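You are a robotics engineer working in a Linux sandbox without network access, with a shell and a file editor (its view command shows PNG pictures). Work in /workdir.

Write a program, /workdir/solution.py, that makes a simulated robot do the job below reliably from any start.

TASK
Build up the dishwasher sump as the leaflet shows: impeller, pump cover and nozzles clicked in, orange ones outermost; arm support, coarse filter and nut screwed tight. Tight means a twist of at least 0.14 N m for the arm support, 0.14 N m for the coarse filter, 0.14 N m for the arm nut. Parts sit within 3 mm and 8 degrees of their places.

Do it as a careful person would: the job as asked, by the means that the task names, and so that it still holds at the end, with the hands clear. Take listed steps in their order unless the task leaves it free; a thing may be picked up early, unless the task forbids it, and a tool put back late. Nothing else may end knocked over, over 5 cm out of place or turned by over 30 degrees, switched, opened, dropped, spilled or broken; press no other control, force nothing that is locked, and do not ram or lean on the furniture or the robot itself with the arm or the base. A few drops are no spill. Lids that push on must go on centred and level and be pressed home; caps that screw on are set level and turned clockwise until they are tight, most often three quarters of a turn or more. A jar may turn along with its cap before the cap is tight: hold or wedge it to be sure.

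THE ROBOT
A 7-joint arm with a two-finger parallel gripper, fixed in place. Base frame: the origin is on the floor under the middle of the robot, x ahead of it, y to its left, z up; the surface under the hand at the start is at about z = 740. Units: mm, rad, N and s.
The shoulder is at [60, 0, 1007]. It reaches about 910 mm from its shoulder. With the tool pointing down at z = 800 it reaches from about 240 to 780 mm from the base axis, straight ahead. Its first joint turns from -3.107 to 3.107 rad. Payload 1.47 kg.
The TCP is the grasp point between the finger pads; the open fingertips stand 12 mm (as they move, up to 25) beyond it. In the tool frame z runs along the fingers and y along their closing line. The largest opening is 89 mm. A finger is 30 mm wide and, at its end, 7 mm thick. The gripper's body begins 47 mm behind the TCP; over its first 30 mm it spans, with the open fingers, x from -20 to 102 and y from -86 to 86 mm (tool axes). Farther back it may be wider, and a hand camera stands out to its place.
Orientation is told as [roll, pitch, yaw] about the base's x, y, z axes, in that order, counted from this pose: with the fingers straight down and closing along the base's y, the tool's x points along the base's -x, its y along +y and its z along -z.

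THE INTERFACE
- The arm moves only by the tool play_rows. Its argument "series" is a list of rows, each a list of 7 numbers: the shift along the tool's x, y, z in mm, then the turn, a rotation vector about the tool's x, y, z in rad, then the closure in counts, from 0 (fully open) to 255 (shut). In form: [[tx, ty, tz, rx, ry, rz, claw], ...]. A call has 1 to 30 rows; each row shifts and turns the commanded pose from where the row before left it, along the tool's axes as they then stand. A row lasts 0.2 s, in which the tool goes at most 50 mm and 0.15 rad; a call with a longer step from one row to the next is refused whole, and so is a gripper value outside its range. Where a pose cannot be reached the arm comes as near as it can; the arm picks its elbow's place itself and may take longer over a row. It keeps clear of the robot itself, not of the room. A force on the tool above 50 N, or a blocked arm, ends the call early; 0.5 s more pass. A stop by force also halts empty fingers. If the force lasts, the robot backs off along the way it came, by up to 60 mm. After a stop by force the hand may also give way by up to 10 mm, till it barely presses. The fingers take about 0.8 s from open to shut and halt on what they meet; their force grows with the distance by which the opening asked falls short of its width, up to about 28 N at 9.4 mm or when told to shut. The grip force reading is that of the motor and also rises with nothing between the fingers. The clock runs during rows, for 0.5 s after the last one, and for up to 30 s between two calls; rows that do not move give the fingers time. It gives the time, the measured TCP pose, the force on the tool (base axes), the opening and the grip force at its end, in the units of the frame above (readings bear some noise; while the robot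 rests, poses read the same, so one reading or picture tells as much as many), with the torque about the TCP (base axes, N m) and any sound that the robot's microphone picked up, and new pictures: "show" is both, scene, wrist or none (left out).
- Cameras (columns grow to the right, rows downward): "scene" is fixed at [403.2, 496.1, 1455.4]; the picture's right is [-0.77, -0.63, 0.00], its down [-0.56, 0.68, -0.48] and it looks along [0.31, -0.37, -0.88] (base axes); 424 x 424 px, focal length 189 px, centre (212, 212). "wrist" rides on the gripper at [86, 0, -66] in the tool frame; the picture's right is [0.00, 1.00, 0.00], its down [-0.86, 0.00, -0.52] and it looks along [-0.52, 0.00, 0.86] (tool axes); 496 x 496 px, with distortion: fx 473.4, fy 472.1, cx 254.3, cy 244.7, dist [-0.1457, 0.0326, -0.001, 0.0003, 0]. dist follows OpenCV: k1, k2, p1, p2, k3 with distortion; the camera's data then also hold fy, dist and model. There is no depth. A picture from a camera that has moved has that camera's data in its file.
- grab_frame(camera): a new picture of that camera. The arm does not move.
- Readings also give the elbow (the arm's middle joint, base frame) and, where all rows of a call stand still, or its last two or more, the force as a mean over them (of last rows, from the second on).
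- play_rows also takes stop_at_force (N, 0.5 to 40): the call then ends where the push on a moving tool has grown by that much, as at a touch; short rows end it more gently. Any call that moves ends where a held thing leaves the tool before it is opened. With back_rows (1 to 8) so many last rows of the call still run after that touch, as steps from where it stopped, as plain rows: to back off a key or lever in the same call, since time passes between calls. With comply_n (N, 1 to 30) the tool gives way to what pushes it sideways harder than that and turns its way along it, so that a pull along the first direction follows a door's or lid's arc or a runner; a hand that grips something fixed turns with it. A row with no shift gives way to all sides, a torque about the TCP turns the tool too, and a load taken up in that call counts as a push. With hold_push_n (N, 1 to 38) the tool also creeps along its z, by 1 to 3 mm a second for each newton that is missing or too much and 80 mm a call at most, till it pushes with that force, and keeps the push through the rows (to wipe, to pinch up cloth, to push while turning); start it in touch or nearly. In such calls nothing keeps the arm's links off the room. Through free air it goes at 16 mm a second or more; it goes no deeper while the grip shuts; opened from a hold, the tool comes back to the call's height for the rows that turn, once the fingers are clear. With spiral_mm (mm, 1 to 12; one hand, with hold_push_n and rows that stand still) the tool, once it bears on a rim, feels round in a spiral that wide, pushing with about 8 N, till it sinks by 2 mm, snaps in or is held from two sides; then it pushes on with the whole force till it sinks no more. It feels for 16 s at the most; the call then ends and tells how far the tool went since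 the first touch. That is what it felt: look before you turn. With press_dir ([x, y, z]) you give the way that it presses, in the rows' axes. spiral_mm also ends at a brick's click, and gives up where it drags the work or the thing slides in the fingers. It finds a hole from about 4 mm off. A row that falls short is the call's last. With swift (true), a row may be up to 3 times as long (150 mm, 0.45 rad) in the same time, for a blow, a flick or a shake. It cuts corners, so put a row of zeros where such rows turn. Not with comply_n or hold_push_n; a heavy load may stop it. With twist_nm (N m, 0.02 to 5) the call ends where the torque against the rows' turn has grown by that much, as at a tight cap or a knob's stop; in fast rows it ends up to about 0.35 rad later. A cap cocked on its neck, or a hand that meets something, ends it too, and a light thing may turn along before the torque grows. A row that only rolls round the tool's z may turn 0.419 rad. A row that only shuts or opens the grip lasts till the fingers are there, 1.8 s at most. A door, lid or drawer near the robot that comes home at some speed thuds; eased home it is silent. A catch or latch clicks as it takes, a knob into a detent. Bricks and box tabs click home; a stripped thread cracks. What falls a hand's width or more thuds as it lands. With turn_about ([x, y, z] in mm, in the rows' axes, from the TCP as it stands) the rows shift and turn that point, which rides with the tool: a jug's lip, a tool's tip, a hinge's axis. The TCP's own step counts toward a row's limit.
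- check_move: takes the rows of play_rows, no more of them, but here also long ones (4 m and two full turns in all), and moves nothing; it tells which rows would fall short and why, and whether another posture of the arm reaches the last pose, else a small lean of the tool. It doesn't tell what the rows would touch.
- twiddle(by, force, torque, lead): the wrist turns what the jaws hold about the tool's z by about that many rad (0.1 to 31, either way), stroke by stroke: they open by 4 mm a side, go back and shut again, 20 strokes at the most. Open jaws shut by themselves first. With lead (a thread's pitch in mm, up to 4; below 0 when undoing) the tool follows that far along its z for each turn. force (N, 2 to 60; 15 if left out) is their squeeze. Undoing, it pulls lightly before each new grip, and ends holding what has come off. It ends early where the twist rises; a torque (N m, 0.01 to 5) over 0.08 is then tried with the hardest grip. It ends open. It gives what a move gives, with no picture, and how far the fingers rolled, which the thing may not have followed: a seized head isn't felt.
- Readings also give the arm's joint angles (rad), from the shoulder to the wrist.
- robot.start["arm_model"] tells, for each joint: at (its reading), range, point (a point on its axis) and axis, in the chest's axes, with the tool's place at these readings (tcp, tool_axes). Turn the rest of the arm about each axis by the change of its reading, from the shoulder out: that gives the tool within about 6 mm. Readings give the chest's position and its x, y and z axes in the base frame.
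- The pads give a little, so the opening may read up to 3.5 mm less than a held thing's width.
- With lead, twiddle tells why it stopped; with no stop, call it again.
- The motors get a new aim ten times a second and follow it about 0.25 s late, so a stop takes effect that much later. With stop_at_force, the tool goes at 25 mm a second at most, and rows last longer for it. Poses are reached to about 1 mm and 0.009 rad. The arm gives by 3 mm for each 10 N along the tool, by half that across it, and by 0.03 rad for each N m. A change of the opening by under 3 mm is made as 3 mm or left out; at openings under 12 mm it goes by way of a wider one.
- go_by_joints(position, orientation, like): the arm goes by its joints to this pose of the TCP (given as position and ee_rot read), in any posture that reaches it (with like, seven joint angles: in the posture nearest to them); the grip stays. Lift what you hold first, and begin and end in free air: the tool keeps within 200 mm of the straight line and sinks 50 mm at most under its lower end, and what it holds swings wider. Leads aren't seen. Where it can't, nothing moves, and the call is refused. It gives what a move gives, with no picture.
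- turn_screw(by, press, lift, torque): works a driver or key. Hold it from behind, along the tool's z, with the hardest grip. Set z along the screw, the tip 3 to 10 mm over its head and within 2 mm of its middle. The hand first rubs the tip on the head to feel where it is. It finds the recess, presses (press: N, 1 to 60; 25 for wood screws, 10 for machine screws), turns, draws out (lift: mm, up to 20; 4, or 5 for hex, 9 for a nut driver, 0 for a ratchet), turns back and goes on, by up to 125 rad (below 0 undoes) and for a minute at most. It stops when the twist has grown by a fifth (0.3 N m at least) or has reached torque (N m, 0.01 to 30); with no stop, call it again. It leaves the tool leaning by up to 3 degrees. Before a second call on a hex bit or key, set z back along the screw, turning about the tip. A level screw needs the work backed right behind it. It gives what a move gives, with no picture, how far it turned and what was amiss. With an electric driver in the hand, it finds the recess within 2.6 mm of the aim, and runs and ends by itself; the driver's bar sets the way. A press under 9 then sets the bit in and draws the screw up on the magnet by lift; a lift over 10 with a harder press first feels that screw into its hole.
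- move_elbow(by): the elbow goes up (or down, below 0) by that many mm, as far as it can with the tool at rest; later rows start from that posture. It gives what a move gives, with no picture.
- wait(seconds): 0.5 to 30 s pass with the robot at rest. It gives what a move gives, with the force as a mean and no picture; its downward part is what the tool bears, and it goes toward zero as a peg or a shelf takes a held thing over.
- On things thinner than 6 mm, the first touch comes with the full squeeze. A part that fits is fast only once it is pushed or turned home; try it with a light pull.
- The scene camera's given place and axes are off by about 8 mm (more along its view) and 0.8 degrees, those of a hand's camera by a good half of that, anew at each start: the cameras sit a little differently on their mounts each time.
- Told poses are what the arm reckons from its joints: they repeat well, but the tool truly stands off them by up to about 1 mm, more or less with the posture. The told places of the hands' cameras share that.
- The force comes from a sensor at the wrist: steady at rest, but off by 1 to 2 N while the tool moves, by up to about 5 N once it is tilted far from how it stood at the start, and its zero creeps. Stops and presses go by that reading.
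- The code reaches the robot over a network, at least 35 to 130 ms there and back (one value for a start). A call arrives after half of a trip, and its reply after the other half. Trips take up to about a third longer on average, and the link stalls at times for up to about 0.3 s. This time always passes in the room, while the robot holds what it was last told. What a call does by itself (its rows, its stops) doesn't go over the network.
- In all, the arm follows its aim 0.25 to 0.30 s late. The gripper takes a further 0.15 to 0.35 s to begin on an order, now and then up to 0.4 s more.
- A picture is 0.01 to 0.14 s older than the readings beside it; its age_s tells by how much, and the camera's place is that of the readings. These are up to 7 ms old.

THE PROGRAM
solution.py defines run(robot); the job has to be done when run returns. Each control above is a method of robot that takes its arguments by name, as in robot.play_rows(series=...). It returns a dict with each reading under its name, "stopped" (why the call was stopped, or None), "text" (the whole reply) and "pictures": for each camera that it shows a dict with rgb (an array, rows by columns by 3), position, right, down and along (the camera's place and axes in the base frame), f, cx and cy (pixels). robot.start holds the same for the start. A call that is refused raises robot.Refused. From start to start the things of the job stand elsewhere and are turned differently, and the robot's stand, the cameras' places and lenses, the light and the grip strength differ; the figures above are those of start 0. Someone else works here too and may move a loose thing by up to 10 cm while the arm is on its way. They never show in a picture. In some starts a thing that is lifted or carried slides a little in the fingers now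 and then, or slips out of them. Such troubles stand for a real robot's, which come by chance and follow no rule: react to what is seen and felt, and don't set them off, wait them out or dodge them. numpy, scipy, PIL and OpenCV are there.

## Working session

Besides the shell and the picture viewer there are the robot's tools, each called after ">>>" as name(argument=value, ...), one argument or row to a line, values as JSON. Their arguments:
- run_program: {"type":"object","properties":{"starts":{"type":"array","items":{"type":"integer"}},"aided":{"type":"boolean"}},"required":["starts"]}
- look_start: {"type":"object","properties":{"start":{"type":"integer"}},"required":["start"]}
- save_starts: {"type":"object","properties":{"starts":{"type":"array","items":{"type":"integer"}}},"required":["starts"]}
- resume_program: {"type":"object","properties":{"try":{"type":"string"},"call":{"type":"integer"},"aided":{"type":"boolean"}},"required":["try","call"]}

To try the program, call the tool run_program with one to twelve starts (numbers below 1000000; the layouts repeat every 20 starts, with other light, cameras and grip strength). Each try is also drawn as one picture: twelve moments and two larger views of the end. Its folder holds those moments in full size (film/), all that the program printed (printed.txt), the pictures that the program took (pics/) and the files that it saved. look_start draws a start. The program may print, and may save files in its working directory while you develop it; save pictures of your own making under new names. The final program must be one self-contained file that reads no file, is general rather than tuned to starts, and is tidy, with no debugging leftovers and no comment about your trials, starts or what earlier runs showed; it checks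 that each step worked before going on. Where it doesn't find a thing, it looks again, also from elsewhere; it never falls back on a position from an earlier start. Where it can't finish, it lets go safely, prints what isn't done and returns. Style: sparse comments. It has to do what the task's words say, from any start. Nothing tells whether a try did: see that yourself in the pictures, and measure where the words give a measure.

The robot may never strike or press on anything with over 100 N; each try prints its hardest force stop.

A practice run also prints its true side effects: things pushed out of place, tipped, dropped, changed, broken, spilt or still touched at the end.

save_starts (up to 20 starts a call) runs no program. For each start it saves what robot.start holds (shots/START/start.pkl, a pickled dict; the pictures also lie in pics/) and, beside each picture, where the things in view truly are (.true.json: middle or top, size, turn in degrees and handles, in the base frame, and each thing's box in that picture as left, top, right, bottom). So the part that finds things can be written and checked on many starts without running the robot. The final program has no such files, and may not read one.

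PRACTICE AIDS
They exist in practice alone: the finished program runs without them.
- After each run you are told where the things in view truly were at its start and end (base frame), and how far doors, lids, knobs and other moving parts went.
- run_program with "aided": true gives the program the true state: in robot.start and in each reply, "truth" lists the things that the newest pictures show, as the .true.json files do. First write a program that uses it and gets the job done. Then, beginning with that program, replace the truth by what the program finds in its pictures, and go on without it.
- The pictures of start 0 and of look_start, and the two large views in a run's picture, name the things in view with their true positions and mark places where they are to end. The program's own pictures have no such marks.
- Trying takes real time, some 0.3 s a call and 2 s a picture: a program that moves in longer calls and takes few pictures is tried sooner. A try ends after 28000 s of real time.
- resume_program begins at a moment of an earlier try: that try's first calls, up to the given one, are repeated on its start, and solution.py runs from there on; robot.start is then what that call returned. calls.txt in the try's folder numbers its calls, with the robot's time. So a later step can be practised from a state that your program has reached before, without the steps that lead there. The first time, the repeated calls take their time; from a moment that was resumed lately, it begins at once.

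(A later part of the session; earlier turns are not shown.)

```bash
cd /workdir/dev; cat src/h_job.py
```

```text
class Step(NamedTuple):
    """A part, its seat on its base, how far it goes in, how it is made fast, and how far above its seat that begins."""
    part: str
    seat: tuple
    travel: float
    fixing: str = 'rest'
    catch: float = 0.0
    base: str = 'sump'


STEPS = [
    Step('diverter disc', (*NECK, 36.2), 14),
    Step('check valve', (*DRAIN, 34.2), 8),
    Step('impeller', (*PUMP, 36.2), 11, 'click', 1.1),
    Step('pump cover', (*PUMP, 36.2), 18, 'click', 1.1),
    Step('arm support', (*NECK, 42.8), 11, 'screw', 6),
    Step('filter screen', (0, 0, 66), 91),
    Step('fine filter', (*WELL, 4.4), 76),
    Step('coarse filter', (*WELL, 8), 83, 'screw', 4),
    Step('bearing ring', (*NECK, 106), 51),
    Step('spray arm', (*NECK, 116), 41),
    *(Step('orange nozzle' if jet == JETS[-1] else 'blue nozzle', (side * jet, 0, 9), 7, 'click', 3, 'spray arm')
      for side in (-1, 1) for jet in JETS),
    Step('thrust washer', (*NECK, 136), 21),
    Step('arm nut', (*NECK, 145), 12, 'screw', 6),
]
TIGHT = 0.25


class Job(Handler):
    """Goes through the leaflet's steps."""

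    def __init__(self, robot):
        super().__init__(robot)
        self.done = 0

    @property
    def sump(self):
        return self.named('sump')[0]

    def seats(self, step):
        period = SHAPES[step.part].period if step.fixing != 'screw' else 0
        place = self.named(step.base)[0].pose.out(np.array(step.seat, float))
        return [Pose(place, turn(Z * (self.sump.pose.yaw + angle))) for angle in np.arange(0, 6.2, period or np.pi / 12)]

    def loose_part(self, name):
        parts = [body for body in self.named(name) if body.carrier is None]
        return min(parts, key=lambda body: norm(body.middle - self.arm.pose.p)) if parts else self.search(name)

    def fetch(self, step):
        """Gets the part into the fingers the right way up, by way of the table if need be."""
        for _ in range(6):
            body = self.search(step.part) if step.part in self.last_seen else self.loose_part(step.part)
            grasp, rest = self.planner(body).route(self.seats(step))
            log('route', body.name, body.middle, grasp.hold, np.degrees(grasp.lean), grasp.cost, rest and rest.p)  #dev
            if self.pick(body, grasp):
                if rest is None:
                    return body
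                self.put_down(rest)
        raise Trouble(f'the {step.part} could not be taken up')

    def fit_sump(self, view):
        """Measures the sump, which may have crept; tells whether it is there."""
        sump = self.sump
        if len(self.eye.outline(sump, sump.pose, view)) < 60:
            log('sump hidden')  #dev
            return True
        for reach in (4, 14):
            pose, share = self.eye.fit(sump, [view], [slide(X, reach), slide(Y, reach), spin(Z, reach / 120)])
            report('base', self, sump, pose, share, view)  #dev
            if share > 0.45:
                sump.pose = pose
                return True
        return False

    def find_sump(self):
        """Finds the sump after it was moved; what is mounted in it goes along."""
        sump = self.sump
        mounted = [body for body in self.eye.bodies if body.carrier not in (None, self.arm)]
        self.eye.bodies = [body for body in self.eye.bodies if body not in mounted]
        self.forget(sump)
        try:
            found = self.search('sump')
            self.eye.bodies.remove(found)
            sump.pose = found.pose
        finally:
            self.eye.bodies += [sump, *mounted]

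    def fit_spray_arm(self, view):
        """Measures how the spray arm has turned and tipped on its spindle."""
        body = self.named('spray arm')[0]
        for angle in (0.12, 0.6):
            pose, share = self.eye.fit(body, [view], [spin(Z, angle), spin(body.pose.R[:, 1], 0.03)],
                                       fine=[slide(X, 0.7), slide(Y, 0.7), slide(Z, 0.7)])
            report('base', self, body, pose, share, view)  #dev
            if share > 0.35:
                body.pose = pose
                return
        raise Trouble('the spray arm is not where it should be')

    def bring(self, body, step):
        """Takes the held part over its seat and measures both; gives the seat."""
        base = self.named(step.base)[0]
        for _ in range(3):
            places = self.planner(body).places(self.grasp, self.seats(step), 0.5 * (step.fixing == 'screw'))
            seats = [seat for _, seat in places[:4]]
            i, view = self.travel(*((seat + Z * (step.travel + 25)) @ body.local.inverse() for seat in seats))
            local = base.pose.inverse() @ seats[i]
            self.measure_load(view)
            if self.fit_sump(view):
                if step.base == 'spray arm':
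                    self.fit_spray_arm(view)
                return base.pose @ local
            self.find_sump()
        raise Trouble('the sump is not where it should be')

    def lower(self, body, goal, step):
        """Lets the part down until it bears at the goal; it feels for the opening if it lands on a rim."""
        tool = goal @ body.local.inverse()
        self.check(self.arm.move(tool + Z * (step.travel - step.catch + 6), 10, 0))
        for attempt in range(3):
            if attempt:
                self.arm.play([], 5, hold_push_n=9, spiral_mm=4, press_dir=(-Z @ self.arm.pose.R).tolist())
                tool = self.arm.pose + Z * min(goal.p[2] - body.pose.p[2], 0)
            touched = self.arm.move(tool + Z * (-14 if step.base == 'spray arm' else -5), 4, stop_at_force=4)['stopped']
            log('contact', body.pose.p - goal.p)  #dev
            if not touched or not self.holding():
                break
            if body.pose.p[2] < goal.p[2] + 1.6 or self.slid_to(body, goal):
                return
        raise Trouble(f'the {body.name} did not go in')

    def slid_to(self, body, goal):
        """Whether the part, having slid in the fingers, is at the goal although the hand is not."""
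        view, moves = self.look(), [slide(X, 1.2), slide(Y, 1.2)]
        here = self.eye.fit(body, [view], moves)
        there = self.eye.fit(body, [view], moves, goal)
        report('here', self, body, *here, view)  #dev
        report('there', self, body, *there, view)  #dev
        if there[1] > max(here[1] + 0.1, 0.4):
            body.pose = there[0]
            return True
        return False

    def press(self, body):
        """Pushes the part until it snaps in; the push leans inward, as the arm gives outward."""
        way = 0.13 * flat(bearing(self.chain.base - self.arm.pose.p)) - Z
        for force in (7, 11, 15, 20, 26):
            if 'snap' in self.arm.heard:
                return
            self.arm.move(self.arm.pose + 28 * way, 1.2, 0, stop_at_force=force)
        self.arm.play([], 5, hold_push_n=25, spiral_mm=4, press_dir=(-Z @ self.arm.pose.R).tolist())
        if 'snap' not in self.arm.heard:
            raise Trouble(f'the {body.name} did not click in')

    def wind(self, axis, angle, step, **options):
        """Turns clockwise round an upright axis and down along a thread, with a light push."""
        start = self.arm.aim + Z * (self.arm.pose.p[2] - self.arm.aim.p[2] - 1.8)
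        angles = np.linspace(0, angle, int(angle / step) + 2)[1:]
        return self.arm.follow([start.turned(turn(-Z * a), axis) + Z * (-0.4 * a) for a in angles], 0, **options)

    def screw(self, body, seat):
        """Turns the part, stroke by stroke, until it is tight."""
        self.arm.play([], 2)
        slack = self.arm.twist
        for _ in range(40):
            if self.arm.q[6] > 2.3:
                self.regrip(body, seat)
            stopped = self.wind(seat.p, min(2.4 - self.arm.q[6], 2.3), 0.08, twist_nm=0.12)['stopped']
            log('screw', self.arm.q[6], body.pose.p - seat.p, self.arm.twist - slack)  #dev
            for _ in range(14 if stopped or self.arm.twist > slack + 0.1 else 0):
                self.wind(seat.p, 0.04, 0.04)
                log('tighten', self.arm.q[6], body.pose.p - seat.p, self.arm.twist - slack)  #dev
                if self.arm.twist > slack + TIGHT:
                    return
        raise Trouble(f'the {body.name} did not get tight')

    def regrip(self, body, seat):
        """Lets go of the part, turns back and takes it again."""
        tool, keyed = self.arm.pose, bool(body.shape.period)
        back = np.pi if keyed else 4.3
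        body.ride(None)
        self.arm.grip(self.grasp.hold.opened(46 if keyed else 10))
        self.arm.move(tool, rest=0)
        self.arm.play(np.tile([0, 0, 0, 0, 0, -back / 12], (12, 1)), 1)
        self.arm.settle()
        self.arm.move(tool.turned(turn(Z * back), seat.p), rest=1)
        self.arm.grip(0)
        body.ride(self.arm)

    def insert(self, body, step):
        base = self.named(step.base)[0]
        seat = self.bring(body, step)
        self.arm.heard = ''
        self.lower(body, seat + Z * step.catch, step)
        if step.fixing == 'click':
            self.press(body)
        if step.fixing == 'screw':
            self.screw(body, seat)
            seat = seat.turned(turn(Z * (body.pose.yaw - seat.yaw)), seat.p)
        log('in', body.pose.p - seat.p)  #dev
        self.release()
        body.pose = seat
        body.ride(base)
        seated(self, body)  #dev

    def turn_spray_arm(self, yaw):
        """Turns the spray arm on its spindle."""
        body = self.named('spray arm')[0]
        space = self.space(body, *(other for other in self.eye.bodies if other.carrier is body))
        angle = wrap(yaw - body.pose.yaw)
        for grasp, by in itertools.product(self.planner(body).grasps((0,)), (angle, angle - np.sign(angle) * 2 * np.pi)):
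            tool = body.pose @ grasp.tool
            poses = [tool.turned(turn(Z * a), body.pose.p) for a in np.linspace(0, by, 28)]
            tips = np.vstack([pose.out(grasp.tool.into(np.outer([-156, 156], X) + 25 * Z)) for pose in poses])
            if (space.reachable(poses, self.chain.solve(tool)) and space.round_points(tips) > 12
                    and min(space.round_hand(pose, grasp.opening) for pose in poses) > 2):
                break
        else:
            raise Trouble('there is no room to turn the spray arm')
        self.arm.grip(grasp.opening)
        view = self.travel(tool.back(self.hover_distance(body, grasp)))[1]
        self.fit_sump(view)
        self.fit_spray_arm(view)
        self.close_on(body, grasp)
        by += wrap(yaw - body.pose.yaw - by)
        self.arm.follow([self.arm.aim.turned(turn(Z * a), body.pose.p) for a in np.linspace(0, by, int(abs(by) / 0.1) + 2)[1:]])
        self.release()
        body.ride(self.sump)

    def carry_out(self, step):
        if step.base == 'spray arm':
            yaw = self.sump.pose.yaw + np.pi * (step.seat[0] > 0)
            body = self.named('spray arm')[0]
            if not any(other.carrier is body for other in self.eye.bodies):
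                body.pose = body.pose.turned(turn(Z * np.pi * round(wrap(yaw - body.pose.yaw) / np.pi)), body.middle)
            if abs(wrap(yaw - body.pose.yaw)) > 0.3:
                self.turn_spray_arm(yaw)
        self.insert(self.fetch(step), step)

    def finish(self):
        """Sets the spray arm along the sump, and takes the hand away."""
        body = self.named('spray arm')[0]
        self.arm.move(self.arm.pose + Z * 60, rest=0)
        self.fit_spray_arm(self.look())
        if abs(wrap(body.pose.yaw - self.sump.pose.yaw, np.pi)) > 0.06:
            self.turn_spray_arm(body.pose.yaw + wrap(self.sump.pose.yaw - body.pose.yaw, np.pi))
        self.arm.move(self.arm.pose + Z * (self.level + 330 - self.arm.pose.p[2]))

    def persist(self, action, *arguments):
        """Tries an action several times, each time from an empty hand."""
        for tries_left in reversed(range(4)):
            try:
                self.set_aside()
                return action(*arguments)
            except Trouble as trouble:
                log('TROUBLE', trouble)  #dev
                if not tries_left:
                    raise

    def work(self):
        self.explore()
        while self.done < len(STEPS):
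            checkpoint(self)  #dev
            self.persist(self.carry_out, STEPS[self.done])
            self.done += 1
        checkpoint(self)  #dev
        self.persist(self.finish)

    def give_up(self, trouble):
        with contextlib.suppress(Trouble):
            self.set_aside()
        self.arm.grip(OPEN)
        self.arm.move(self.arm.pose + Z * 80)
        print(f'Stopped, as {trouble}. Not done:', ', '.join(step.part for step in STEPS[self.done:]) or 'the last check')


def run(robot):
    robot = patched(robot)  #dev
    job = Job(robot)
    resume(job)  #dev
    try:
        job.work()
    except Trouble as trouble:
        job.give_up(trouble)
```

```bash
cd /workdir/dev; cat src/d_vision.py src/e_find.py
```

```text
def slide(direction, spread):
    return np.r_[direction * spread, 0, 0, 0]


def spin(axis, spread):
    return np.r_[0, 0, 0, axis * spread]


def through_box(start, rays, low, high):
    """Where rays enter and leave a box."""
    rays = np.where(np.abs(rays) < 1e-9, 1e-9, rays)
    a, b = (low - start) / rays, (high - start) / rays
    return np.minimum(a, b).max(-1), np.maximum(a, b).min(-1)


class View:
    """A wrist picture, with the hand as it stood."""

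    def __init__(self, picture, tool, width, eye):
        self.rgb, self.tool, self.width, self.eye = picture['rgb'], tool, width, eye
        self.picture = picture  #dev
        axes = np.array([picture['right'], picture['down'], picture['along']]).T
        self.told = Pose(picture['position'], Rotation.from_matrix(axes).as_matrix())
        self.focal = np.array([picture['f'], picture.get('fy', picture['f'])])
        self.centre = np.array([picture['cx'], picture['cy']])
        self.dist = np.array(picture.get('dist', np.zeros(5)), float)
        self.size = np.array(self.rgb.shape[1::-1])
        root = np.sqrt(cv2.GaussianBlur(self.rgb.astype(np.float32), (0, 0), 0.6) + 4)
        light = root.mean(2)
        self.tones = np.dstack([light, root[..., 0] - root[..., 2], 1.5 * (root[..., 1] - light)])
        self.fields = {}

    @property
    def camera(self):
        return self.told @ self.eye.mount

    def project(self, points, camera=None):
        local = (camera or self.camera).into(points)
        depth = np.maximum(local[..., 2], 1.0)
        x, y = local[..., 0] / depth, local[..., 1] / depth
        k1, k2, p1, p2, k3 = self.dist
        r2 = np.minimum(x * x + y * y, 1.0)
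        gain = 1 + r2 * (k1 + r2 * (k2 + r2 * k3)) + 2 * p1 * y + 2 * p2 * x
        return np.stack([x * gain + p2 * r2, y * gain + p1 * r2], -1) * self.focal + self.centre

    def rays(self, pixels):
        ideal = cv2.undistortPoints(((pixels - self.centre) / self.focal).reshape(-1, 1, 2), np.eye(3), self.dist)
        return np.c_[ideal[:, 0], np.ones(len(ideal))] @ self.camera.R.T

    def ground(self, pixels, level):
        rays, eye = self.rays(pixels), self.camera.p
        return eye + rays * ((level - eye[2]) / np.minimum(rays[:, 2:], -0.05))

    def shows(self, points, margin=4):
        """Which points are in the picture and not behind a finger."""
        pixels = self.project(points)
        shown = np.all((pixels > margin) & (pixels < self.size - 1 - margin), axis=1)
        start, end = self.tool.into(points), self.tool.into(self.camera.p)
        mirror = np.where(start[:, 1:2] < 0, [1, -1, 1], 1)
        for low, high in hand_boxes(self.width)[:4]:
            enter, leave = through_box(start * mirror, (end - start) * mirror, low - 0.7, high + 0.7)
            shown &= (enter > leave) | (leave < 0)
        return shown

    def field(self, blur):
        """Edge directions as doubled angles, and edge strength, blurred."""
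        if blur not in self.fields:
            dx, dy = (cv2.Sobel(self.tones, cv2.CV_32F, i, 1 - i, scale=1 / 8) for i in (1, 0))
            along, across = (dx * dx - dy * dy).sum(2), 2 * (dx * dy).sum(2)
            strength = np.hypot(along, across)
            field = np.dstack([along, across, strength]) / (strength + 0.04)[..., None]
            self.fields[blur] = cv2.GaussianBlur(field, (0, 0), blur)
        return self.fields[blur]

    def agreement(self, pixels, normals, blur):
        """How much edge runs across the normals at these pixels, and how much there is in all."""
        field = cv2.remap(self.field(blur), pixels.astype(np.float32), None, cv2.INTER_LINEAR)
        nx, ny = normals.T
        return field[..., 0] * (nx * nx - ny * ny) + field[..., 1] * 2 * nx * ny, field[..., 2]

    def nearest_edges(self, pixels, normals, spread):
        """The offset along each normal to the likeliest edge, and its strength."""
        reach = np.ceil(2 * spread) + 1.5
        t = np.arange(-reach, reach + 0.01, 0.5)
        grid = pixels[:, None] + normals[:, None] * t[:, None]
        side = normals[:, None, ::-1] * [1, -1]
        profile = sum(cv2.remap(self.tones, (grid + k * side).astype(np.float32), None, cv2.INTER_LINEAR,
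                                borderMode=cv2.BORDER_REPLICATE) for k in (-1, 0, 1)) / 3
        slope = norm(profile[:, 2:] - profile[:, :-2], axis=2)
        before, peak, after, t = slope[:, :-2], slope[:, 1:-1], slope[:, 2:], t[2:-2]
        offset = t + 0.25 * (before - after) / np.minimum(before - 2 * peak + after, -1e-6)
        merit = ((peak >= before) & (peak > after)) * np.sqrt(peak) * np.exp(-0.5 * (t / spread) ** 2)
        best = np.arange(len(pixels)), merit.argmax(1)
        found = merit[best] > 0
        return offset[best] * found, peak[best] * found


class Eye:
    """Measures bodies by their edges."""
    MARCH = np.linspace(0, 1, 44) ** 1.5

    def __init__(self):
        self.mount, self.calibrated = Pose(), False
        self.bodies = []

    def unhidden(self, points, view, blockers):
        shown = view.shows(points)
        eye = view.camera.p
        for shape, pose in blockers:
            index = np.flatnonzero(shown)
            start = pose.into(points[index])
            rays = pose.into(eye) - start
            rays /= norm(rays, axis=1)[:, None]
            enter, leave = through_box(start, rays, shape.low, shape.high)
            enter = np.maximum(enter, 0.8)
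            met = enter < leave
            if met.any():
                t = enter[met, None] + (leave - enter)[met, None] * self.MARCH
                shown[index[met]] = ~shape.solid(start[met, None] + rays[met, None] * t[..., None]).any(1)
        return shown

    def outline(self, body, pose, view, most=700):
        """The body's edges that the view should show, in the body's frame."""
        edges = body.shape.edges(pose.into(view.camera.p))
        edges = edges[view.shows(pose.out(edges[:, :3]))]
        edges = edges[np.random.default_rng(0).permutation(len(edges))[:2 * most]]
        blockers = [(body.shape, pose)] + [(other.shape, other.pose) for other in self.bodies if other is not body]
        return edges[self.unhidden(pose.out(edges[:, :3]), view, blockers)][:most]

    @staticmethod
    def image(edges, pose, view):
        points = pose.out(edges[:, :3])
        pixels = view.project(points)
        way = view.project(points + 0.3 * edges[:, 3:] @ pose.R.T) - pixels
        return points, pixels, way[:, ::-1] * [1, -1] / (norm(way, axis=1)[:, None] + 1e-9)

    @staticmethod
    def moved(body, pose, move):
        return pose.turned(turn(move[3:]), pose.out(body.shape.middle)) + move[:3]

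    def search(self, body, pose, view, moves, keep=3):
        """The best poses on a grid that spans the moves, both ways; coarse grids are searched again more finely."""
        edges = self.outline(body, pose, view, 160)
        if len(edges) < 12:
            return [pose]
        pixels = view.project(pose.out(edges[:, :3]))
        spans = np.array([10 * norm(view.project(self.moved(body, pose, 0.1 * move).out(edges[:, :3])) - pixels,
                                    axis=1).mean() for move in moves])
        blur = next((b for b in (1, 1.5, 2, 3, 4) if np.prod(2 * spans // (1.6 * b) + 1) < 2000 * keep), 6)
        ticks = [np.linspace(-1, 1, 2 * int(span / (1.6 * blur) + 0.5) + 1) * (span > 0.8 * blur) for span in spans]
        grid = np.array(list(itertools.product(*ticks))) @ moves
        scores = np.zeros(len(grid))
        turns, group = np.unique(grid[:, 3:], axis=0, return_inverse=True)
        for i, vector in enumerate(turns):
            members = np.flatnonzero(group.ravel() == i)
            points, _, normals = self.image(edges, self.moved(body, pose, np.r_[0, 0, 0, vector]), view)
            for chunk in np.array_split(members, len(members) // 2000 + 1):
                scores[chunk] = view.agreement(view.project(points + grid[chunk, None, :3]), normals, blur)[0].sum(1)
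        scores = scores.reshape([len(t) for t in ticks])
        peaks = np.flatnonzero(scores == maximum_filter(scores, 3))
        peaks = peaks[np.argsort(-scores.ravel()[peaks])][:keep]
        poses = [self.moved(body, pose, grid[i]) for i in peaks if i == peaks[0] or scores.flat[i] > 0.7 * scores.max()]
        if blur > 1.5 and keep > 1:
            finer = moves * np.minimum(2.6 * blur / spans, 1)[:, None]
            poses = [self.search(body, near, view, finer, 1)[0] for near in poses]
        return poses

    def refine(self, body, pose, views, moves, spread, calibrate=False):
        """Fits the pose along the moves, and the camera's mount if asked; gives the pose and the share of edges met."""
        count, unknown = len(moves), len(moves) + 6 * calibrate
        nudges = np.diag([5, 5, 5, 0.01, 0.01, 0.01])
        total, outlines, met = np.zeros(unknown), None, []
        for i, sigma in enumerate(np.r_[np.geomspace(spread, 1, 3 + int(spread)), 1, 0.8]):
            if outlines is None or i % 3 == 2:
                outlines = [self.outline(body, pose, view) for view in views]
            H, g, met = 4 * np.eye(unknown), -4 * total, []
            for view, edges in zip(views, outlines):
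                if len(edges) < 12:
                    continue
                points, pixels, normals = self.image(edges, pose, view)
                offset, strength = view.nearest_edges(pixels, normals, sigma)
                shifted = [view.project(self.moved(body, pose, 0.01 * move).out(edges[:, :3])) for move in moves]
                shifted += [view.project(points, view.camera @ Pose(0.01 * n[:3], turn(0.01 * n[3:])))
                            for n in nudges[:6 * calibrate]]
                J = 100 * ((np.array(shifted) - pixels) * normals).sum(2)
                weight = np.minimum(strength / 0.3, 1) ** 2 / (1 + (2 * offset / sigma) ** 2)
                H += J * weight @ J.T
                g += J @ (weight * offset)
                along, everything = view.agreement(pixels[None], normals, 2)
                met.append(ramp(strength, 0.09, 0.24) * np.exp(-0.5 * (offset / 0.8) ** 2)
                           * ramp(along[0] / (everything[0] + 0.01), 0.0, 0.4))
            step = np.linalg.solve(H, g)
            total += step
            pose = self.moved(body, pose, step[:count] @ moves)
            if calibrate:
                nudge = step[count:] @ nudges
                self.mount = self.mount @ Pose(nudge[:3], turn(nudge[3:]))
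        return pose, np.concatenate(met).mean() if met else 0.0

    def fit(self, body, views, moves, pose=None, fine=()):
        """The pose within the moves that suits the views best, and the share of edges met there."""
        starts = self.search(body, pose or body.pose, views[0], np.array(moves))
        fits = [self.refine(body, start, views, np.array([*moves, *fine]), 2.5) for start in starts]
        return max(fits, key=lambda fit: fit[1])
def chroma(view):
    """Warmth, greenness and lightness of each pixel, as logarithms."""
    red, green, blue = np.log(cv2.GaussianBlur(view.rgb.astype(np.float32), (0, 0), 1.0) + 6).transpose(2, 0, 1)
    return np.dstack([red - blue, green - (red + blue) / 2, (red + green + blue) / 3])


def table_tint(views):
    """The wood's colour: that of the warmer pixels."""
    tints = np.vstack([chroma(view)[::4, ::4].reshape(-1, 3) for view in views])
    split = tints[:, 0].mean()
    for _ in range(8):
        warm = tints[:, 0] > split
        split = (np.median(tints[warm, 0]) + np.median(tints[~warm, 0])) / 2
    return np.median(tints[warm], axis=0)


def colours(view, wood):
    """How far each pixel is of each colour, from 0 to 1."""
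    warm, green, light = (chroma(view) - wood).astype(np.float32).transpose(2, 0, 1)
    layers = {'blue': ramp(-warm, 0.56, 0.72), 'green': ramp(green, 0.1, 0.18),
              'red': ramp(-green, 0.16, 0.25) * ramp(warm, 0.1, 0.3)}
    layers['orange'] = ramp(warm, 0.26, 0.42) * (1 - layers['red'])
    plain = 1 - np.max(list(layers.values()), axis=0)
    grey = ramp(-warm, 0.14, 0.28) * plain
    bare = plain - grey
    grey *= cv2.erode(plain, np.ones((5, 5)))
    light -= cv2.blur(light * bare, (71, 71)) / (cv2.blur(bare, (71, 71)) + 0.01)
    white = grey * ramp(light, 0.0, 0.25)
    layers.update(grey=grey, white=white, dark=np.maximum(grey - white, bare * ramp(light, -0.5, -0.9)),
                  wood=bare, tan=bare * ramp(warm, -0.1, 0.25))
    return layers


def loose_moves(shape, pose, reach, angle):
    """The ways in which a resting thing may be off."""
    turns = shape.period or pose.axis[2] < 0.99
    return [slide(X, reach), slide(Y, reach)] + [spin(Z, angle)] * bool(turns)


class Chart:
    """The table from above, put together from views; it finds things by their colour and outline."""
    CELL = 2.0

    def __init__(self, views, wood, level, table=None):
        self.views, self.level = views, level
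        self.painted = [colours(view, wood) for view in views]
        frames = [view.ground(np.array([[0, 0], [0, 1], [1, 0], [1, 1.0]]) * view.size, level)[:, :2] for view in views]
        frames = [np.clip(frame, view.camera.p[:2] - 450, view.camera.p[:2] + 450) for frame, view in zip(frames, views)]
        self.corner = np.min(frames, axis=(0, 1))
        size = self.cell(np.max(frames, axis=(0, 1))) + 1
        self.layers = {name: np.zeros(size, np.float32) for name in self.painted[0]}
        weights = np.full(size, 1e-30, np.float32)
        for view, frame, painted in zip(views, frames, self.painted):
            patch = tuple(map(slice, self.cell(frame.min(0)), self.cell(frame.max(0))))
            spots = np.mgrid[patch].transpose(1, 2, 0) * self.CELL + self.corner
            points = np.dstack([spots, np.full(spots.shape[:2], level + 10)])
            weight = view.shows(points.reshape(-1, 3)).reshape(spots.shape[:2])
            weight = weight * np.exp(-norm(spots - view.camera.p[:2], axis=2) / 25)
            pixels = view.project(points).astype(np.float32)
            weights[patch] += weight
            for name, layer in painted.items():
                self.layers[name][patch] += weight * cv2.remap(layer, pixels, None, cv2.INTER_LINEAR)
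        self.seen = weights > 1e-25
        nearest = tuple(distance_transform_edt(~self.seen, return_distances=False, return_indices=True))
        self.layers = {name: (layer / weights)[nearest] for name, layer in self.layers.items()}
        self.layers['wood'] *= self.seen
        self.table = self.table_corners() if table is None else table

    def table_corners(self):
        bare = cv2.morphologyEx(np.uint8(self.layers['wood'] > 0.8), cv2.MORPH_OPEN, np.ones((7, 7)))
        labels = cv2.connectedComponents(cv2.dilate(bare, np.ones((31, 31))))[1] * bare
        cells = np.argwhere(labels == np.bincount(labels[labels > 0]).argmax())
        return cv2.boxPoints(cv2.minAreaRect(np.float32(cells))) * self.CELL + self.corner

    def inset(self, point):
        """How far the point is inside the table's edge."""
        return cv2.pointPolygonTest(np.float32(self.table), (float(point[0]), float(point[1])), True)

    def fill(self, mask, points, value):
        return cv2.fillConvexPoly(mask, cv2.convexHull(self.cell(points)[:, ::-1].astype(np.int32)), value)

    def cell(self, points):
        return np.round((points[..., :2] - self.corner) / self.CELL).astype(int)

    def stencil(self, shape, pose):
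        """Weights that set the shape's lower part, as seen from above, against its surroundings."""
        half = int(1.3 * shape.radius / self.CELL) + 8
        points = pose.out(shape.skin)
        height = np.minimum(points[:, 2:] - self.level, 110)
        cells = np.round(points[:, :2] * (1 + (height - 10) / 450) / self.CELL).astype(int) + half
        whole, inner = np.zeros((2, 2 * half + 1, 2 * half + 1), np.uint8)
        whole[tuple(cells.T)] = inner[tuple(cells[height[:, 0] < 110].T)] = 1
        whole, inner = (cv2.fillConvexPoly(mask, cv2.convexHull(cv2.findNonZero(mask)), 1) if shape.main.core.any()
                        else cv2.morphologyEx(mask, cv2.MORPH_CLOSE, np.ones((3, 3))) for mask in (whole, inner))
        outer = cv2.dilate(inner, cv2.getStructuringElement(cv2.MORPH_ELLIPSE, (11, 11))) > whole
        return np.float32(inner / inner.sum() - outer / outer.sum())

    def seeds(self, shape, taken, count):
        """Resting poses at which the shape's colour stands out in its form."""
        free = np.ones(self.layers['wood'].shape, np.uint8)
        for body in taken:
            self.fill(free, body.skin(), 0)
        layer, found = self.layers[shape.colour] * free, []
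        free &= self.fill(np.zeros_like(free), self.table, 1) & self.seen
        for tilt in shape.tilts:
            span = 2 * np.pi if tilt % np.pi else shape.period * (shape.radius > 70)
            yaws = np.arange(0, span or 0.1, np.pi / np.clip(shape.radius // 8, 4, 18))
            scores = [cv2.filter2D(layer, -1, self.stencil(shape, shape.resting(np.zeros(2), yaw, tilt, self.level)),
                                   borderType=cv2.BORDER_REPLICATE) * free for yaw in yaws]
            best = np.max(scores, axis=0)
            peaks = np.argwhere((best == maximum_filter(best, int(min(shape.radius, 80) / self.CELL))) & (best > 0.12))
            for i, j in sorted(peaks, key=lambda peak: -best[tuple(peak)])[:count]:
                spot = self.corner + self.CELL * np.array([i, j])
                yaw = yaws[np.argmax([score[i, j] for score in scores])]
                ways = (yaw, yaw + np.pi) if span > 4 else (yaw,)
                found += [(best[i, j], shape.resting(spot, way, tilt, self.level)) for way in ways]
        return [pose for score, pose in found if score > 0.45 * max(seed[0] for seed in found)]

    def nearest_views(self, body):
        points = body.skin()[::7]
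        merit = [view.shows(points).mean() - norm(view.camera.p - body.middle) / 1000 for view in self.views]
        order = np.argsort(merit)[::-1][:2]
        return [i for i in order if i == order[0] or self.views[i].shows(points).mean() > 0.3]

    def weigh(self, eye, body):
        """Fits the body to the views; tells how well its edges and its colour agree with them."""
        shape, chosen = body.shape, self.nearest_views(body)[:2 if eye.calibrated else 1]
        views = [self.views[i] for i in chosen]
        reach = min(5 + 0.2 * np.ptp(body.skin()[:, 2]) + 0.06 * shape.radius, 36)
        moves = loose_moves(shape, body.pose, reach, 25 / shape.radius)
        body.pose, share = eye.fit(body, views, moves, fine=[] if eye.calibrated else [slide(Z, 15)])
        if shape.period and shape.radius < 70:
            body.pose, share = eye.fit(body, views, [spin(body.pose.axis, shape.period / 2)], fine=moves[:2])
        points = body.skin()[::3]
        shown = np.any([view.shows(points) for view in views], axis=0).mean()
        placed = np.mean([self.inset(point) > 0 for point in points[::len(points) // 40]])
        points = points[eye.unhidden(points, views[0], [(shape, body.pose)] + [(b.shape, b.pose) for b in eye.bodies])]
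        if len(points) < 0.02 * len(shape.skin):
            return 0.0
        column, row = np.round(views[0].project(points)).astype(int).T
        colour = self.painted[chosen[0]][shape.colour][row, column].mean()
        return share * placed * np.sqrt(ramp(colour, 0.15, 1) * ramp(shown, 0, 0.7))

    def find(self, eye, names):
        """Adds those of the named things that the chart shows to the eye's bodies."""
        names, found = list(names), []
        for large in ('sump', 'filter screen', 'spray arm', 'leaflet', 'coarse filter', 'arm support', 'fine filter', None):
            guesses = []
            for name in sorted(set(names) & {large} if large else set(names)):
                for pose in self.seeds(SHAPES[name], eye.bodies, names.count(name) + 3):
                    body = Body(name, pose)
                    guesses.append((self.weigh(eye, body), body))
            for merit, body in sorted(guesses, key=lambda guess: -guess[0]):
                clear = all(gap(body.skin()[::5] * [1, 1, 0], other.skin() * [1, 1, 0]) > 3 for other in eye.bodies
                            if other.name == body.name or norm(other.middle - body.middle) < 25)
                seen(body, merit, clear and body.name in names)  #dev
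                if body.name in names and merit > 0.3 and clear:
                    names.remove(body.name)
                    found.append(body)
                    eye.bodies.append(body)
            names = [name for name in names if name != large]
        return found
```

```bash
cd /workdir/dev; cat hooks.py build.py mock.py mock2.py off.py; ls /workdir /workdir/runs
```

```text
import pickle, os, time as _time
_LOG = None
_CALLS = [0]
_T = [0.0]
np.set_printoptions(suppress=True, precision=2, linewidth=200)
def log(*a):
    global _LOG
    if _LOG is None: _LOG = open('log.txt', 'w')
    print('[%d %.0f]' % (_CALLS[0], _T[0]), *a, file=_LOG, flush=True)
_LAST = [None]
def note_call(control, arguments):
    _LAST[0] = (control, {k: (len(v) if k == 'series' else v) for k, v in arguments.items() if k not in ('like', 'orientation', 'position', 'press_dir', 'turn_about') and v != 'none'})
    if control == 'go_by_joints': _LAST[0] = (control, np.array(arguments['like']))
def trace(arm, reply):
    _T[0] = reply['t']
    if reply.get('pictures'): TRUTH['now'] = reply.get('truth')
    if _LAST[0] is None: return
    _CALLS[0] += 1
    known = ('stopped', 'text', 't', 'position', 'ee_rot', 'force', 'mean force', 'ft_torque', 'width', 'grasp_force', 'joint angles', 'elbow', "joints allow a turn about the tool's z of", 'pictures', 'chest position', 'chest axes', 'truth')
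    extra = {k: v for k, v in reply.items() if k not in known}
    log('   .', _LAST[0][0][:5], _LAST[0][1], 'p', reply['position'], 'F', arm.force.round(1), 'T', reply['ft_torque'], 'w', reply['width'], 'STOP %s' % reply['stopped'][8:(45 if 'as was asked' in reply['stopped'] else 160)] if reply['stopped'] else '', {k: v for k, v in extra.items() if not k.startswith('stopped')} or '', 'dq %s' % (arm.q - _LAST[0][1]) if _LAST[0][0] == 'go_by_joints' and np.abs(arm.q - _LAST[0][1]).max() > 0.1 else '')
def save_view(name, reply, arm):
    pickle.dump(dict(pic=reply['pictures']['wrist'], p=arm.pose.p, R=arm.pose.R, q=arm.q, width=arm.width, truth=reply.get('truth')), open(name + '.pkl', 'wb'))
def overlay(eye, body, pose, view, zoom=2, crop=True):
    im = cv2.resize((255 * (view.rgb[..., ::-1] / 255.) ** .7).astype(np.uint8), None, fx=zoom, fy=zoom, interpolation=cv2.INTER_CUBIC)
    edges = eye.outline(body, pose, view)
    if len(edges) < 3: return im
    _, px, n = eye.image(edges, pose, view); off, st = view.nearest_edges(px, n, 1.0)
    for u, d, s in zip(px, off, st): cv2.circle(im, tuple(np.round((u + .5) * zoom - .5).astype(int)), 1, (0, 255, 0) if abs(d) < .8 and s > .17 else (0, 0, 255), -1)
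    if crop:
        lo, hi = (np.maximum(px.min(0) - 15, 0) * zoom).astype(int), ((px.max(0) + 15) * zoom).astype(int)
        im = im[lo[1]:hi[1], lo[0]:hi[0]]
    return im
SEEN = []
def seen(body, merit, ok): SEEN.append((body, merit, ok))
_N = [0]
TRUTH = {}
_NAMES = {'dishwasher sump': 'sump', 'pump impeller': 'impeller'}
def true_of(body, pose):
    m = pose.out(body.shape.middle)
    c = [t for t in TRUTH.get('now') or [] if _NAMES.get(t['name'], t['name']) == body.name]
    if not c: return ''
    t = min(c, key=lambda t: norm(np.array(t['centre']) - m))
    return 'ERR %s tilt %.1f/%.1f yaw %.1f/%.1f' % (m - t['centre'], np.degrees(between(pose.axis, Z)), t['tilt'], np.degrees(pose.yaw), t['yaw'])
def report(what, job, body, pose, share, view):
    _N[0] += 1
    d = (pose.out(body.shape.middle) - body.middle)
    log(what, '#%d' % _N[0], body.name, 'share %.2f' % share, 'moved', d, 'tool', d @ view.tool.R, 'rot', np.degrees(rotvec(pose.R @ body.pose.R.T) @ view.tool.R), true_of(body, pose))
    cv2.imwrite('o%03d_%s_%s.jpg' % (_N[0], what, body.name.replace(' ', '')), overlay(job.eye, body, pose, view, 1, False), [cv2.IMWRITE_JPEG_QUALITY, 88])
    pickle.dump(dict(pic=view.picture, p=view.tool.p, R=view.tool.R, width=view.width, state=state_of(job), body=job.eye.bodies.index(body) if body in job.eye.bodies else None, truth=TRUTH.get('now')), open('o%03d.pkl' % _N[0], 'wb'))
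def probe(job, what):
    if not PROBE: return
    view = job.look(); body = job.held; x, y, z = job.arm.pose.R.T
    report(what, job, body, *job.eye.fit(body, [view], [slide(X, 2), slide(Y, 2)]), view)
PROBE = True
def state_of(job):
    B = job.eye.bodies
    return dict(bodies=[(b.name, b.local.p, b.local.R, 'arm' if b.carrier is job.arm else B.index(b.carrier) if b.carrier else None) for b in B], mount=(job.eye.mount.p, job.eye.mount.R), level=job.level, wood=job.wood, table=job.chart.table,
                done=getattr(job, 'done', 0), aim=(job.arm.aim.p, job.arm.aim.R), claw=job.arm.claw, start=job.start, calls=_CALLS[0], n=_N[0])
def checkpoint(job):
    log('=== STEP', job.done, STEPS[job.done].part if job.done < len(STEPS) else 'end', 'after call', _CALLS[0], 'cpu %.0f' % _time.process_time())
    pickle.dump(state_of(job), open('state%02d.pkl' % job.done, 'wb'))
    if job.done >= STOP_AT: raise KeyError('stop')
STOP_AT = 99
RESUME = None
def restore(job, s):
    job.eye.bodies = B = [Body(n, Pose(p, R)) for n, p, R, _ in s['bodies']]
    for b, (_, _, _, c) in zip(B, s['bodies']): b.carrier = job.arm if c == 'arm' else None if c is None else B[c]
    job.eye.mount, job.eye.calibrated, job.level, job.wood = Pose(*s['mount']), True, s['level'], s['wood']
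    job.chart = Chart.__new__(Chart); job.chart.table = s['table']
_KEEP = ('arm_model', 'chest position', 'chest axes')
def _state():
    import base64
    return pickle.loads(base64.b64decode(RESUME))
def patched(robot):
    if RESUME is None: return robot
    class R2:
        start = {**robot.start, **_state()['start']}
        def __getattr__(self, k): return getattr(robot, k)
    return R2()
def resume(job):
    job.start = {k: job.arm.robot.start[k] for k in _KEEP}
    if RESUME is None: return
    s = _state(); restore(job, s); job.explore = lambda: None
    job.done, job.arm.aim, job.arm.claw = s['done'], Pose(*s['aim']), s['claw']; _CALLS[0] = s['calls']; _N[0] = s['n']
def seated(job, body):
    view = job.look()
    if body.carrier.name == 'spray arm': job.fit_spray_arm(view)
    report('seated', job, body, *job.eye.fit(body, [view], [slide(Z, 1.5), slide(X, 1), slide(Y, 1)]), view)
import sys, glob, re, base64, os
def source(final=False, extra=None, state=None, sets=()):
    parts = [open(f).read().rstrip('\n') for f in sorted(glob.glob('/workdir/dev/src/*.py'))]
    if not final: parts.insert(1, open('/workdir/dev/hooks.py').read())
    if extra: parts.append(open(extra).read())
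    if state: parts.append('RESUME = %r' % base64.b64encode(open(state, 'rb').read()))
    parts += list(sets)
    s = '\n\n\n'.join(parts) + '\n'
    if final: s = ''.join(l for l in s.splitlines(True) if not l.rstrip().endswith('#dev'))
    return s
if __name__ == '__main__':
    a = sys.argv[1:]; final = '--final' in a
    extra = next((x for x in a if x.endswith('.py')), None); state = next((x for x in a if x.endswith('.pkl')), None)
    open('/workdir/solution.py', 'w').write(source(final, extra, state, [x for x in a if '=' in x]))
    compile(open('/workdir/solution.py').read(), 'solution.py', 'exec')
    if state:
        import pickle; print('resume at call', pickle.load(open(state, 'rb'))['calls'])
from off import *
import traceback
L = pickle.load(open('/workdir/tmp/layouts.pkl', 'rb'))
class Fake:
    class Refused(Exception): pass
    def __init__(s, k):
        s.start = pickle.load(open(f'/workdir/shots/{k}/start.pkl', 'rb')); s.chain = Chain(s.start); s.q = np.array(s.start['joint angles']); s.pose = s.chain.forward(s.q)[0]; s.t = 0; s.w = OPEN; s.n = 0; s.notes = []
    def reply(s): s.n += 1; return dict(t=s.t, position=s.pose.p.round(2).tolist(), ee_rot=Rotation.from_matrix(s.pose.R @ DOWN).as_euler('xyz'), width=s.w, force=[0, 0, 0], ft_torque=[0, 0, 0], stopped=None, text='', **{'joint angles': s.q})
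    def play_rows(s, series, **o):
        assert len(series) <= 30
        for r in series:
            assert norm(r[:3]) <= 50 and (norm(r[3:6]) <= 0.15 or (not any(r[:5]) and abs(r[5]) < .419)), r
            s.pose = s.pose @ Pose(r[:3], turn(r[3:6])); q = s.chain.solve(s.pose, s.q); s.t += 0.2
            if q is None: s.notes.append('noik@%s' % STEPS[min(s.job.done, len(STEPS) - 1)].part)
            else: s.q = q
            s.w = OPEN - .35 * r[6] if r[6] < 255 else s.next_width
        s.t += .6; return s.reply()
    def go_by_joints(s, position, orientation, like):
        s.q = np.array(like); s.pose = s.chain.forward(s.q)[0]; s.t += 3; s.notes.append('jump@%s' % STEPS[s.job.done].part); return s.reply()
sol.seated = lambda *a: None; NOTES = []; sol.log = lambda *a: NOTES.append(a) if a[0] in ('TROUBLE', 'route') else None; sol.PROBE = False; sol.checkpoint = lambda j: None; sol.report = lambda *a: None
class MJob(Job):
    def look(s, r=None): return None
    def measure(s, b, v): return True
    def measure_load(s, v): return 1
    def fit_sump(s, *a): return True
    def fit_spray_arm(s, *a): return True
    def screw(s, *a): pass
    def press(s, *a): pass
    def explore(s): pass
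    def lower(s, body, goal, step): s.arm.move(goal @ body.local.inverse())
    def close_on(s, b, g): s.arm.robot.next_width = g.hold.width; s.picks += 1; return super().close_on(b, g)
if __name__ == '__main__':
  for k in map(int, sys.argv[1:]):
    r = Fake(k); job = r.job = MJob(r); job.picks = 0; t0 = time.time()
    job.eye.bodies = [Body(n, Pose(p, R)) for n, p, R in L[k]['bodies']]; job.chart = Chart.__new__(Chart); job.chart.table = L[k]['table']; job.eye.calibrated = True
    job.eye.fit = lambda body, *a, **k: (body.pose, 1.0)
    if k == 19: b = min(job.named('blue nozzle'), key=lambda b: norm(b.middle - job.named('coarse filter')[0].middle)); b.pose = b.shape.resting(np.array([415., 314]))
    if k in (7, 9): b = min(job.named('blue nozzle'), key=lambda b: norm(b.middle[:2] - {7: (533, 450), 9: (235, 395)}[k])); b.pose = b.shape.resting(b.middle, np.radians({7: 95, 9: 0}[k]), np.pi / 2)
    B = job.eye.bodies; job.eye.bodies = []; job.arm.move(job.arm.pose + Z * (1120 - job.arm.pose.p[2])); NOTES.clear(); n = len(job.survey()); job.eye.bodies = B
    try: job.work(); res = 'ok'
    except Trouble as t: res = 'FAIL %s: %s %s' % (STEPS[job.done].part, t, [f.name for f in traceback.extract_tb(t.__traceback__)][2:])
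    print(k, res, 'views', n, 'picks', job.picks, 'calls', r.n, 'sim %.0f' % r.t, 'cpu %.0f' % (time.time() - t0), sorted(set(r.notes)), [str(a[1]) for a in NOTES if a[0] == 'TROUBLE'], [(a[1], round(a[4])) for a in NOTES if a[0] == 'route' and 'nozzle' in a[1] and a[4]], flush=True)
from mock import *
k = int(sys.argv[1])
r = Fake(k); job = r.job = MJob(r); job.picks = 0
job.eye.bodies = [Body(n, Pose(p, R)) for n, p, R in L[k]['bodies']]; job.chart = Chart.__new__(Chart); job.chart.table = L[k]['table']; job.eye.calibrated = True
job.eye.fit = lambda body, *a, **k: (body.pose, 1.0)
B = job.eye.bodies; job.eye.bodies = []; n = len(job.survey()); job.eye.bodies = B
hist = []; sol.log = lambda *a: hist.append(a)
old = Bench.unwind
def unwind(self, space, load):
    goal = sys._getframe(1).f_locals['goal']; print('UNWIND from', self.chain.polar(self.arm.aim), self.arm.q, 'to', self.chain.polar(goal), self.chain.solve(goal), 'room', space.round_tool(goal, self.arm.width, load))
    s = ''
    for way in self.ways(goal):
        legs = [self.chain.arc(a, b) for a, b in zip(way, way[1:]) if np.abs(a - b).max() > 1e-6]; poses = [self.arm.aim] + sum(legs, [])
        s += 'pP'[int(space.passable(poses, self.arm.width, load))] + 'rR'[int(space.reachable(poses[2::2], self.arm.q))] + ' '
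    print(s); old(self, space, load)
Bench.unwind = unwind
try: job.work()
except Trouble as t:
    print(t)
    for h in hist[-5:]: print(*h)
import sys, glob, json, time; sys.path.insert(0, '/workdir/dev')
import build, os; open('/workdir/dev/sol%d.tmp' % os.getpid(), 'w').write(build.source()); os.replace('/workdir/dev/sol%d.tmp' % os.getpid(), '/workdir/dev/sol.py')
from sol import *
import sol
from mont import mont
def load(f, eye):
    d = pickle.load(open(f, 'rb')); v = View(d['pic'], Pose(d['p'], d['R']), d['width'], eye); v.d = d; return v
def fitsize(im, s):
    f = s / max(im.shape[:2]); return cv2.resize(im, None, fx=f, fy=f, interpolation=cv2.INTER_AREA if f < 1 else cv2.INTER_CUBIC)
NAMES = {'dishwasher sump': 'sump', 'pump impeller': 'impeller'}
MOUNTS = pickle.load(open('/workdir/tmp/mounts.pkl', 'rb'))
def scene(d):
    eye = Eye(); eye.mount = Pose(*MOUNTS[d]); eye.calibrated = True
    T = json.load(open(d + '/truth.json'))
    for t in T: t['name'] = NAMES.get(t['name'], t['name'])
    return eye, T, [load(f, eye) for f in sorted(glob.glob(d + '/v*.pkl'))]
DIRS = sorted(glob.glob('/workdir/runs/01[01]_start*'))
class _Rob:
    class Refused(Exception): pass
def job_from(f, q=None):
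    """A job (without a robot) and the view, from a report's pickle."""
    d = pickle.load(open(f, 'rb')); s = d['state']; r = _Rob()
    r.start = {**s['start'], 't': 0, 'position': d['p'], 'ee_rot': Rotation.from_matrix(d['R'] @ DOWN).as_euler('xyz'), 'joint angles': np.zeros(7), 'width': d['width'], 'force': [0, 0, 0], 'ft_torque': [0, 0, 0]}
    job = Job(r); job.start = s['start']; restore(job, s); job.done = s['done']; job.arm.q = job.chain.solve(job.arm.pose)
    job.held = next((b for b in job.eye.bodies if b.carrier is job.arm), None)
    v = View(d['pic'], job.arm.pose, d['width'], job.eye); TRUTH['now'] = d['truth']
    return job, v, None if d['body'] is None else job.eye.bodies[d['body']]
def pic_views(run, eye, first=1, count=12, width=88.8):
    out = []
    for f in sorted(glob.glob(run + '/pics/*_wrist.json'))[first:first + count]:
        j = json.load(open(f)); pic = dict(j); pic['rgb'] = cv2.imread(f[:-4] + 'png')[..., ::-1].copy()
        cam = Pose(j['position'], Rotation.from_matrix(np.array([j['right'], j['down'], j['along']]).T).as_matrix())
        out.append(View(pic, cam @ CAMERA.inverse(), width, eye))
    return out
/workdir:
dev
pics
runs
shots
solution.py
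start0
tmp

/workdir/runs:
002_start1
003_start9
004_start8
005_start0
005_start1
005_start2
005_start3
006_start1
007_start1
008_start1
009_start1
010_start20
010_start21
010_start22
010_start23
010_start24
010_start25
010_start26
010_start27
010_start28
010_start29
011_start30
011_start31
011_start32
011_start33
011_start34
011_start35
011_start36
011_start37
011_start38
011_start39
012_start7
013_start1
014_start1
015_start41
015_start42
015_start47
015_start53
```

```bash
cd /workdir; python3 dev/build.py && python3 -m pyflakes solution.py 2>/dev/null | head; wc -l solution.py
```

```text
1699 solution.py
```

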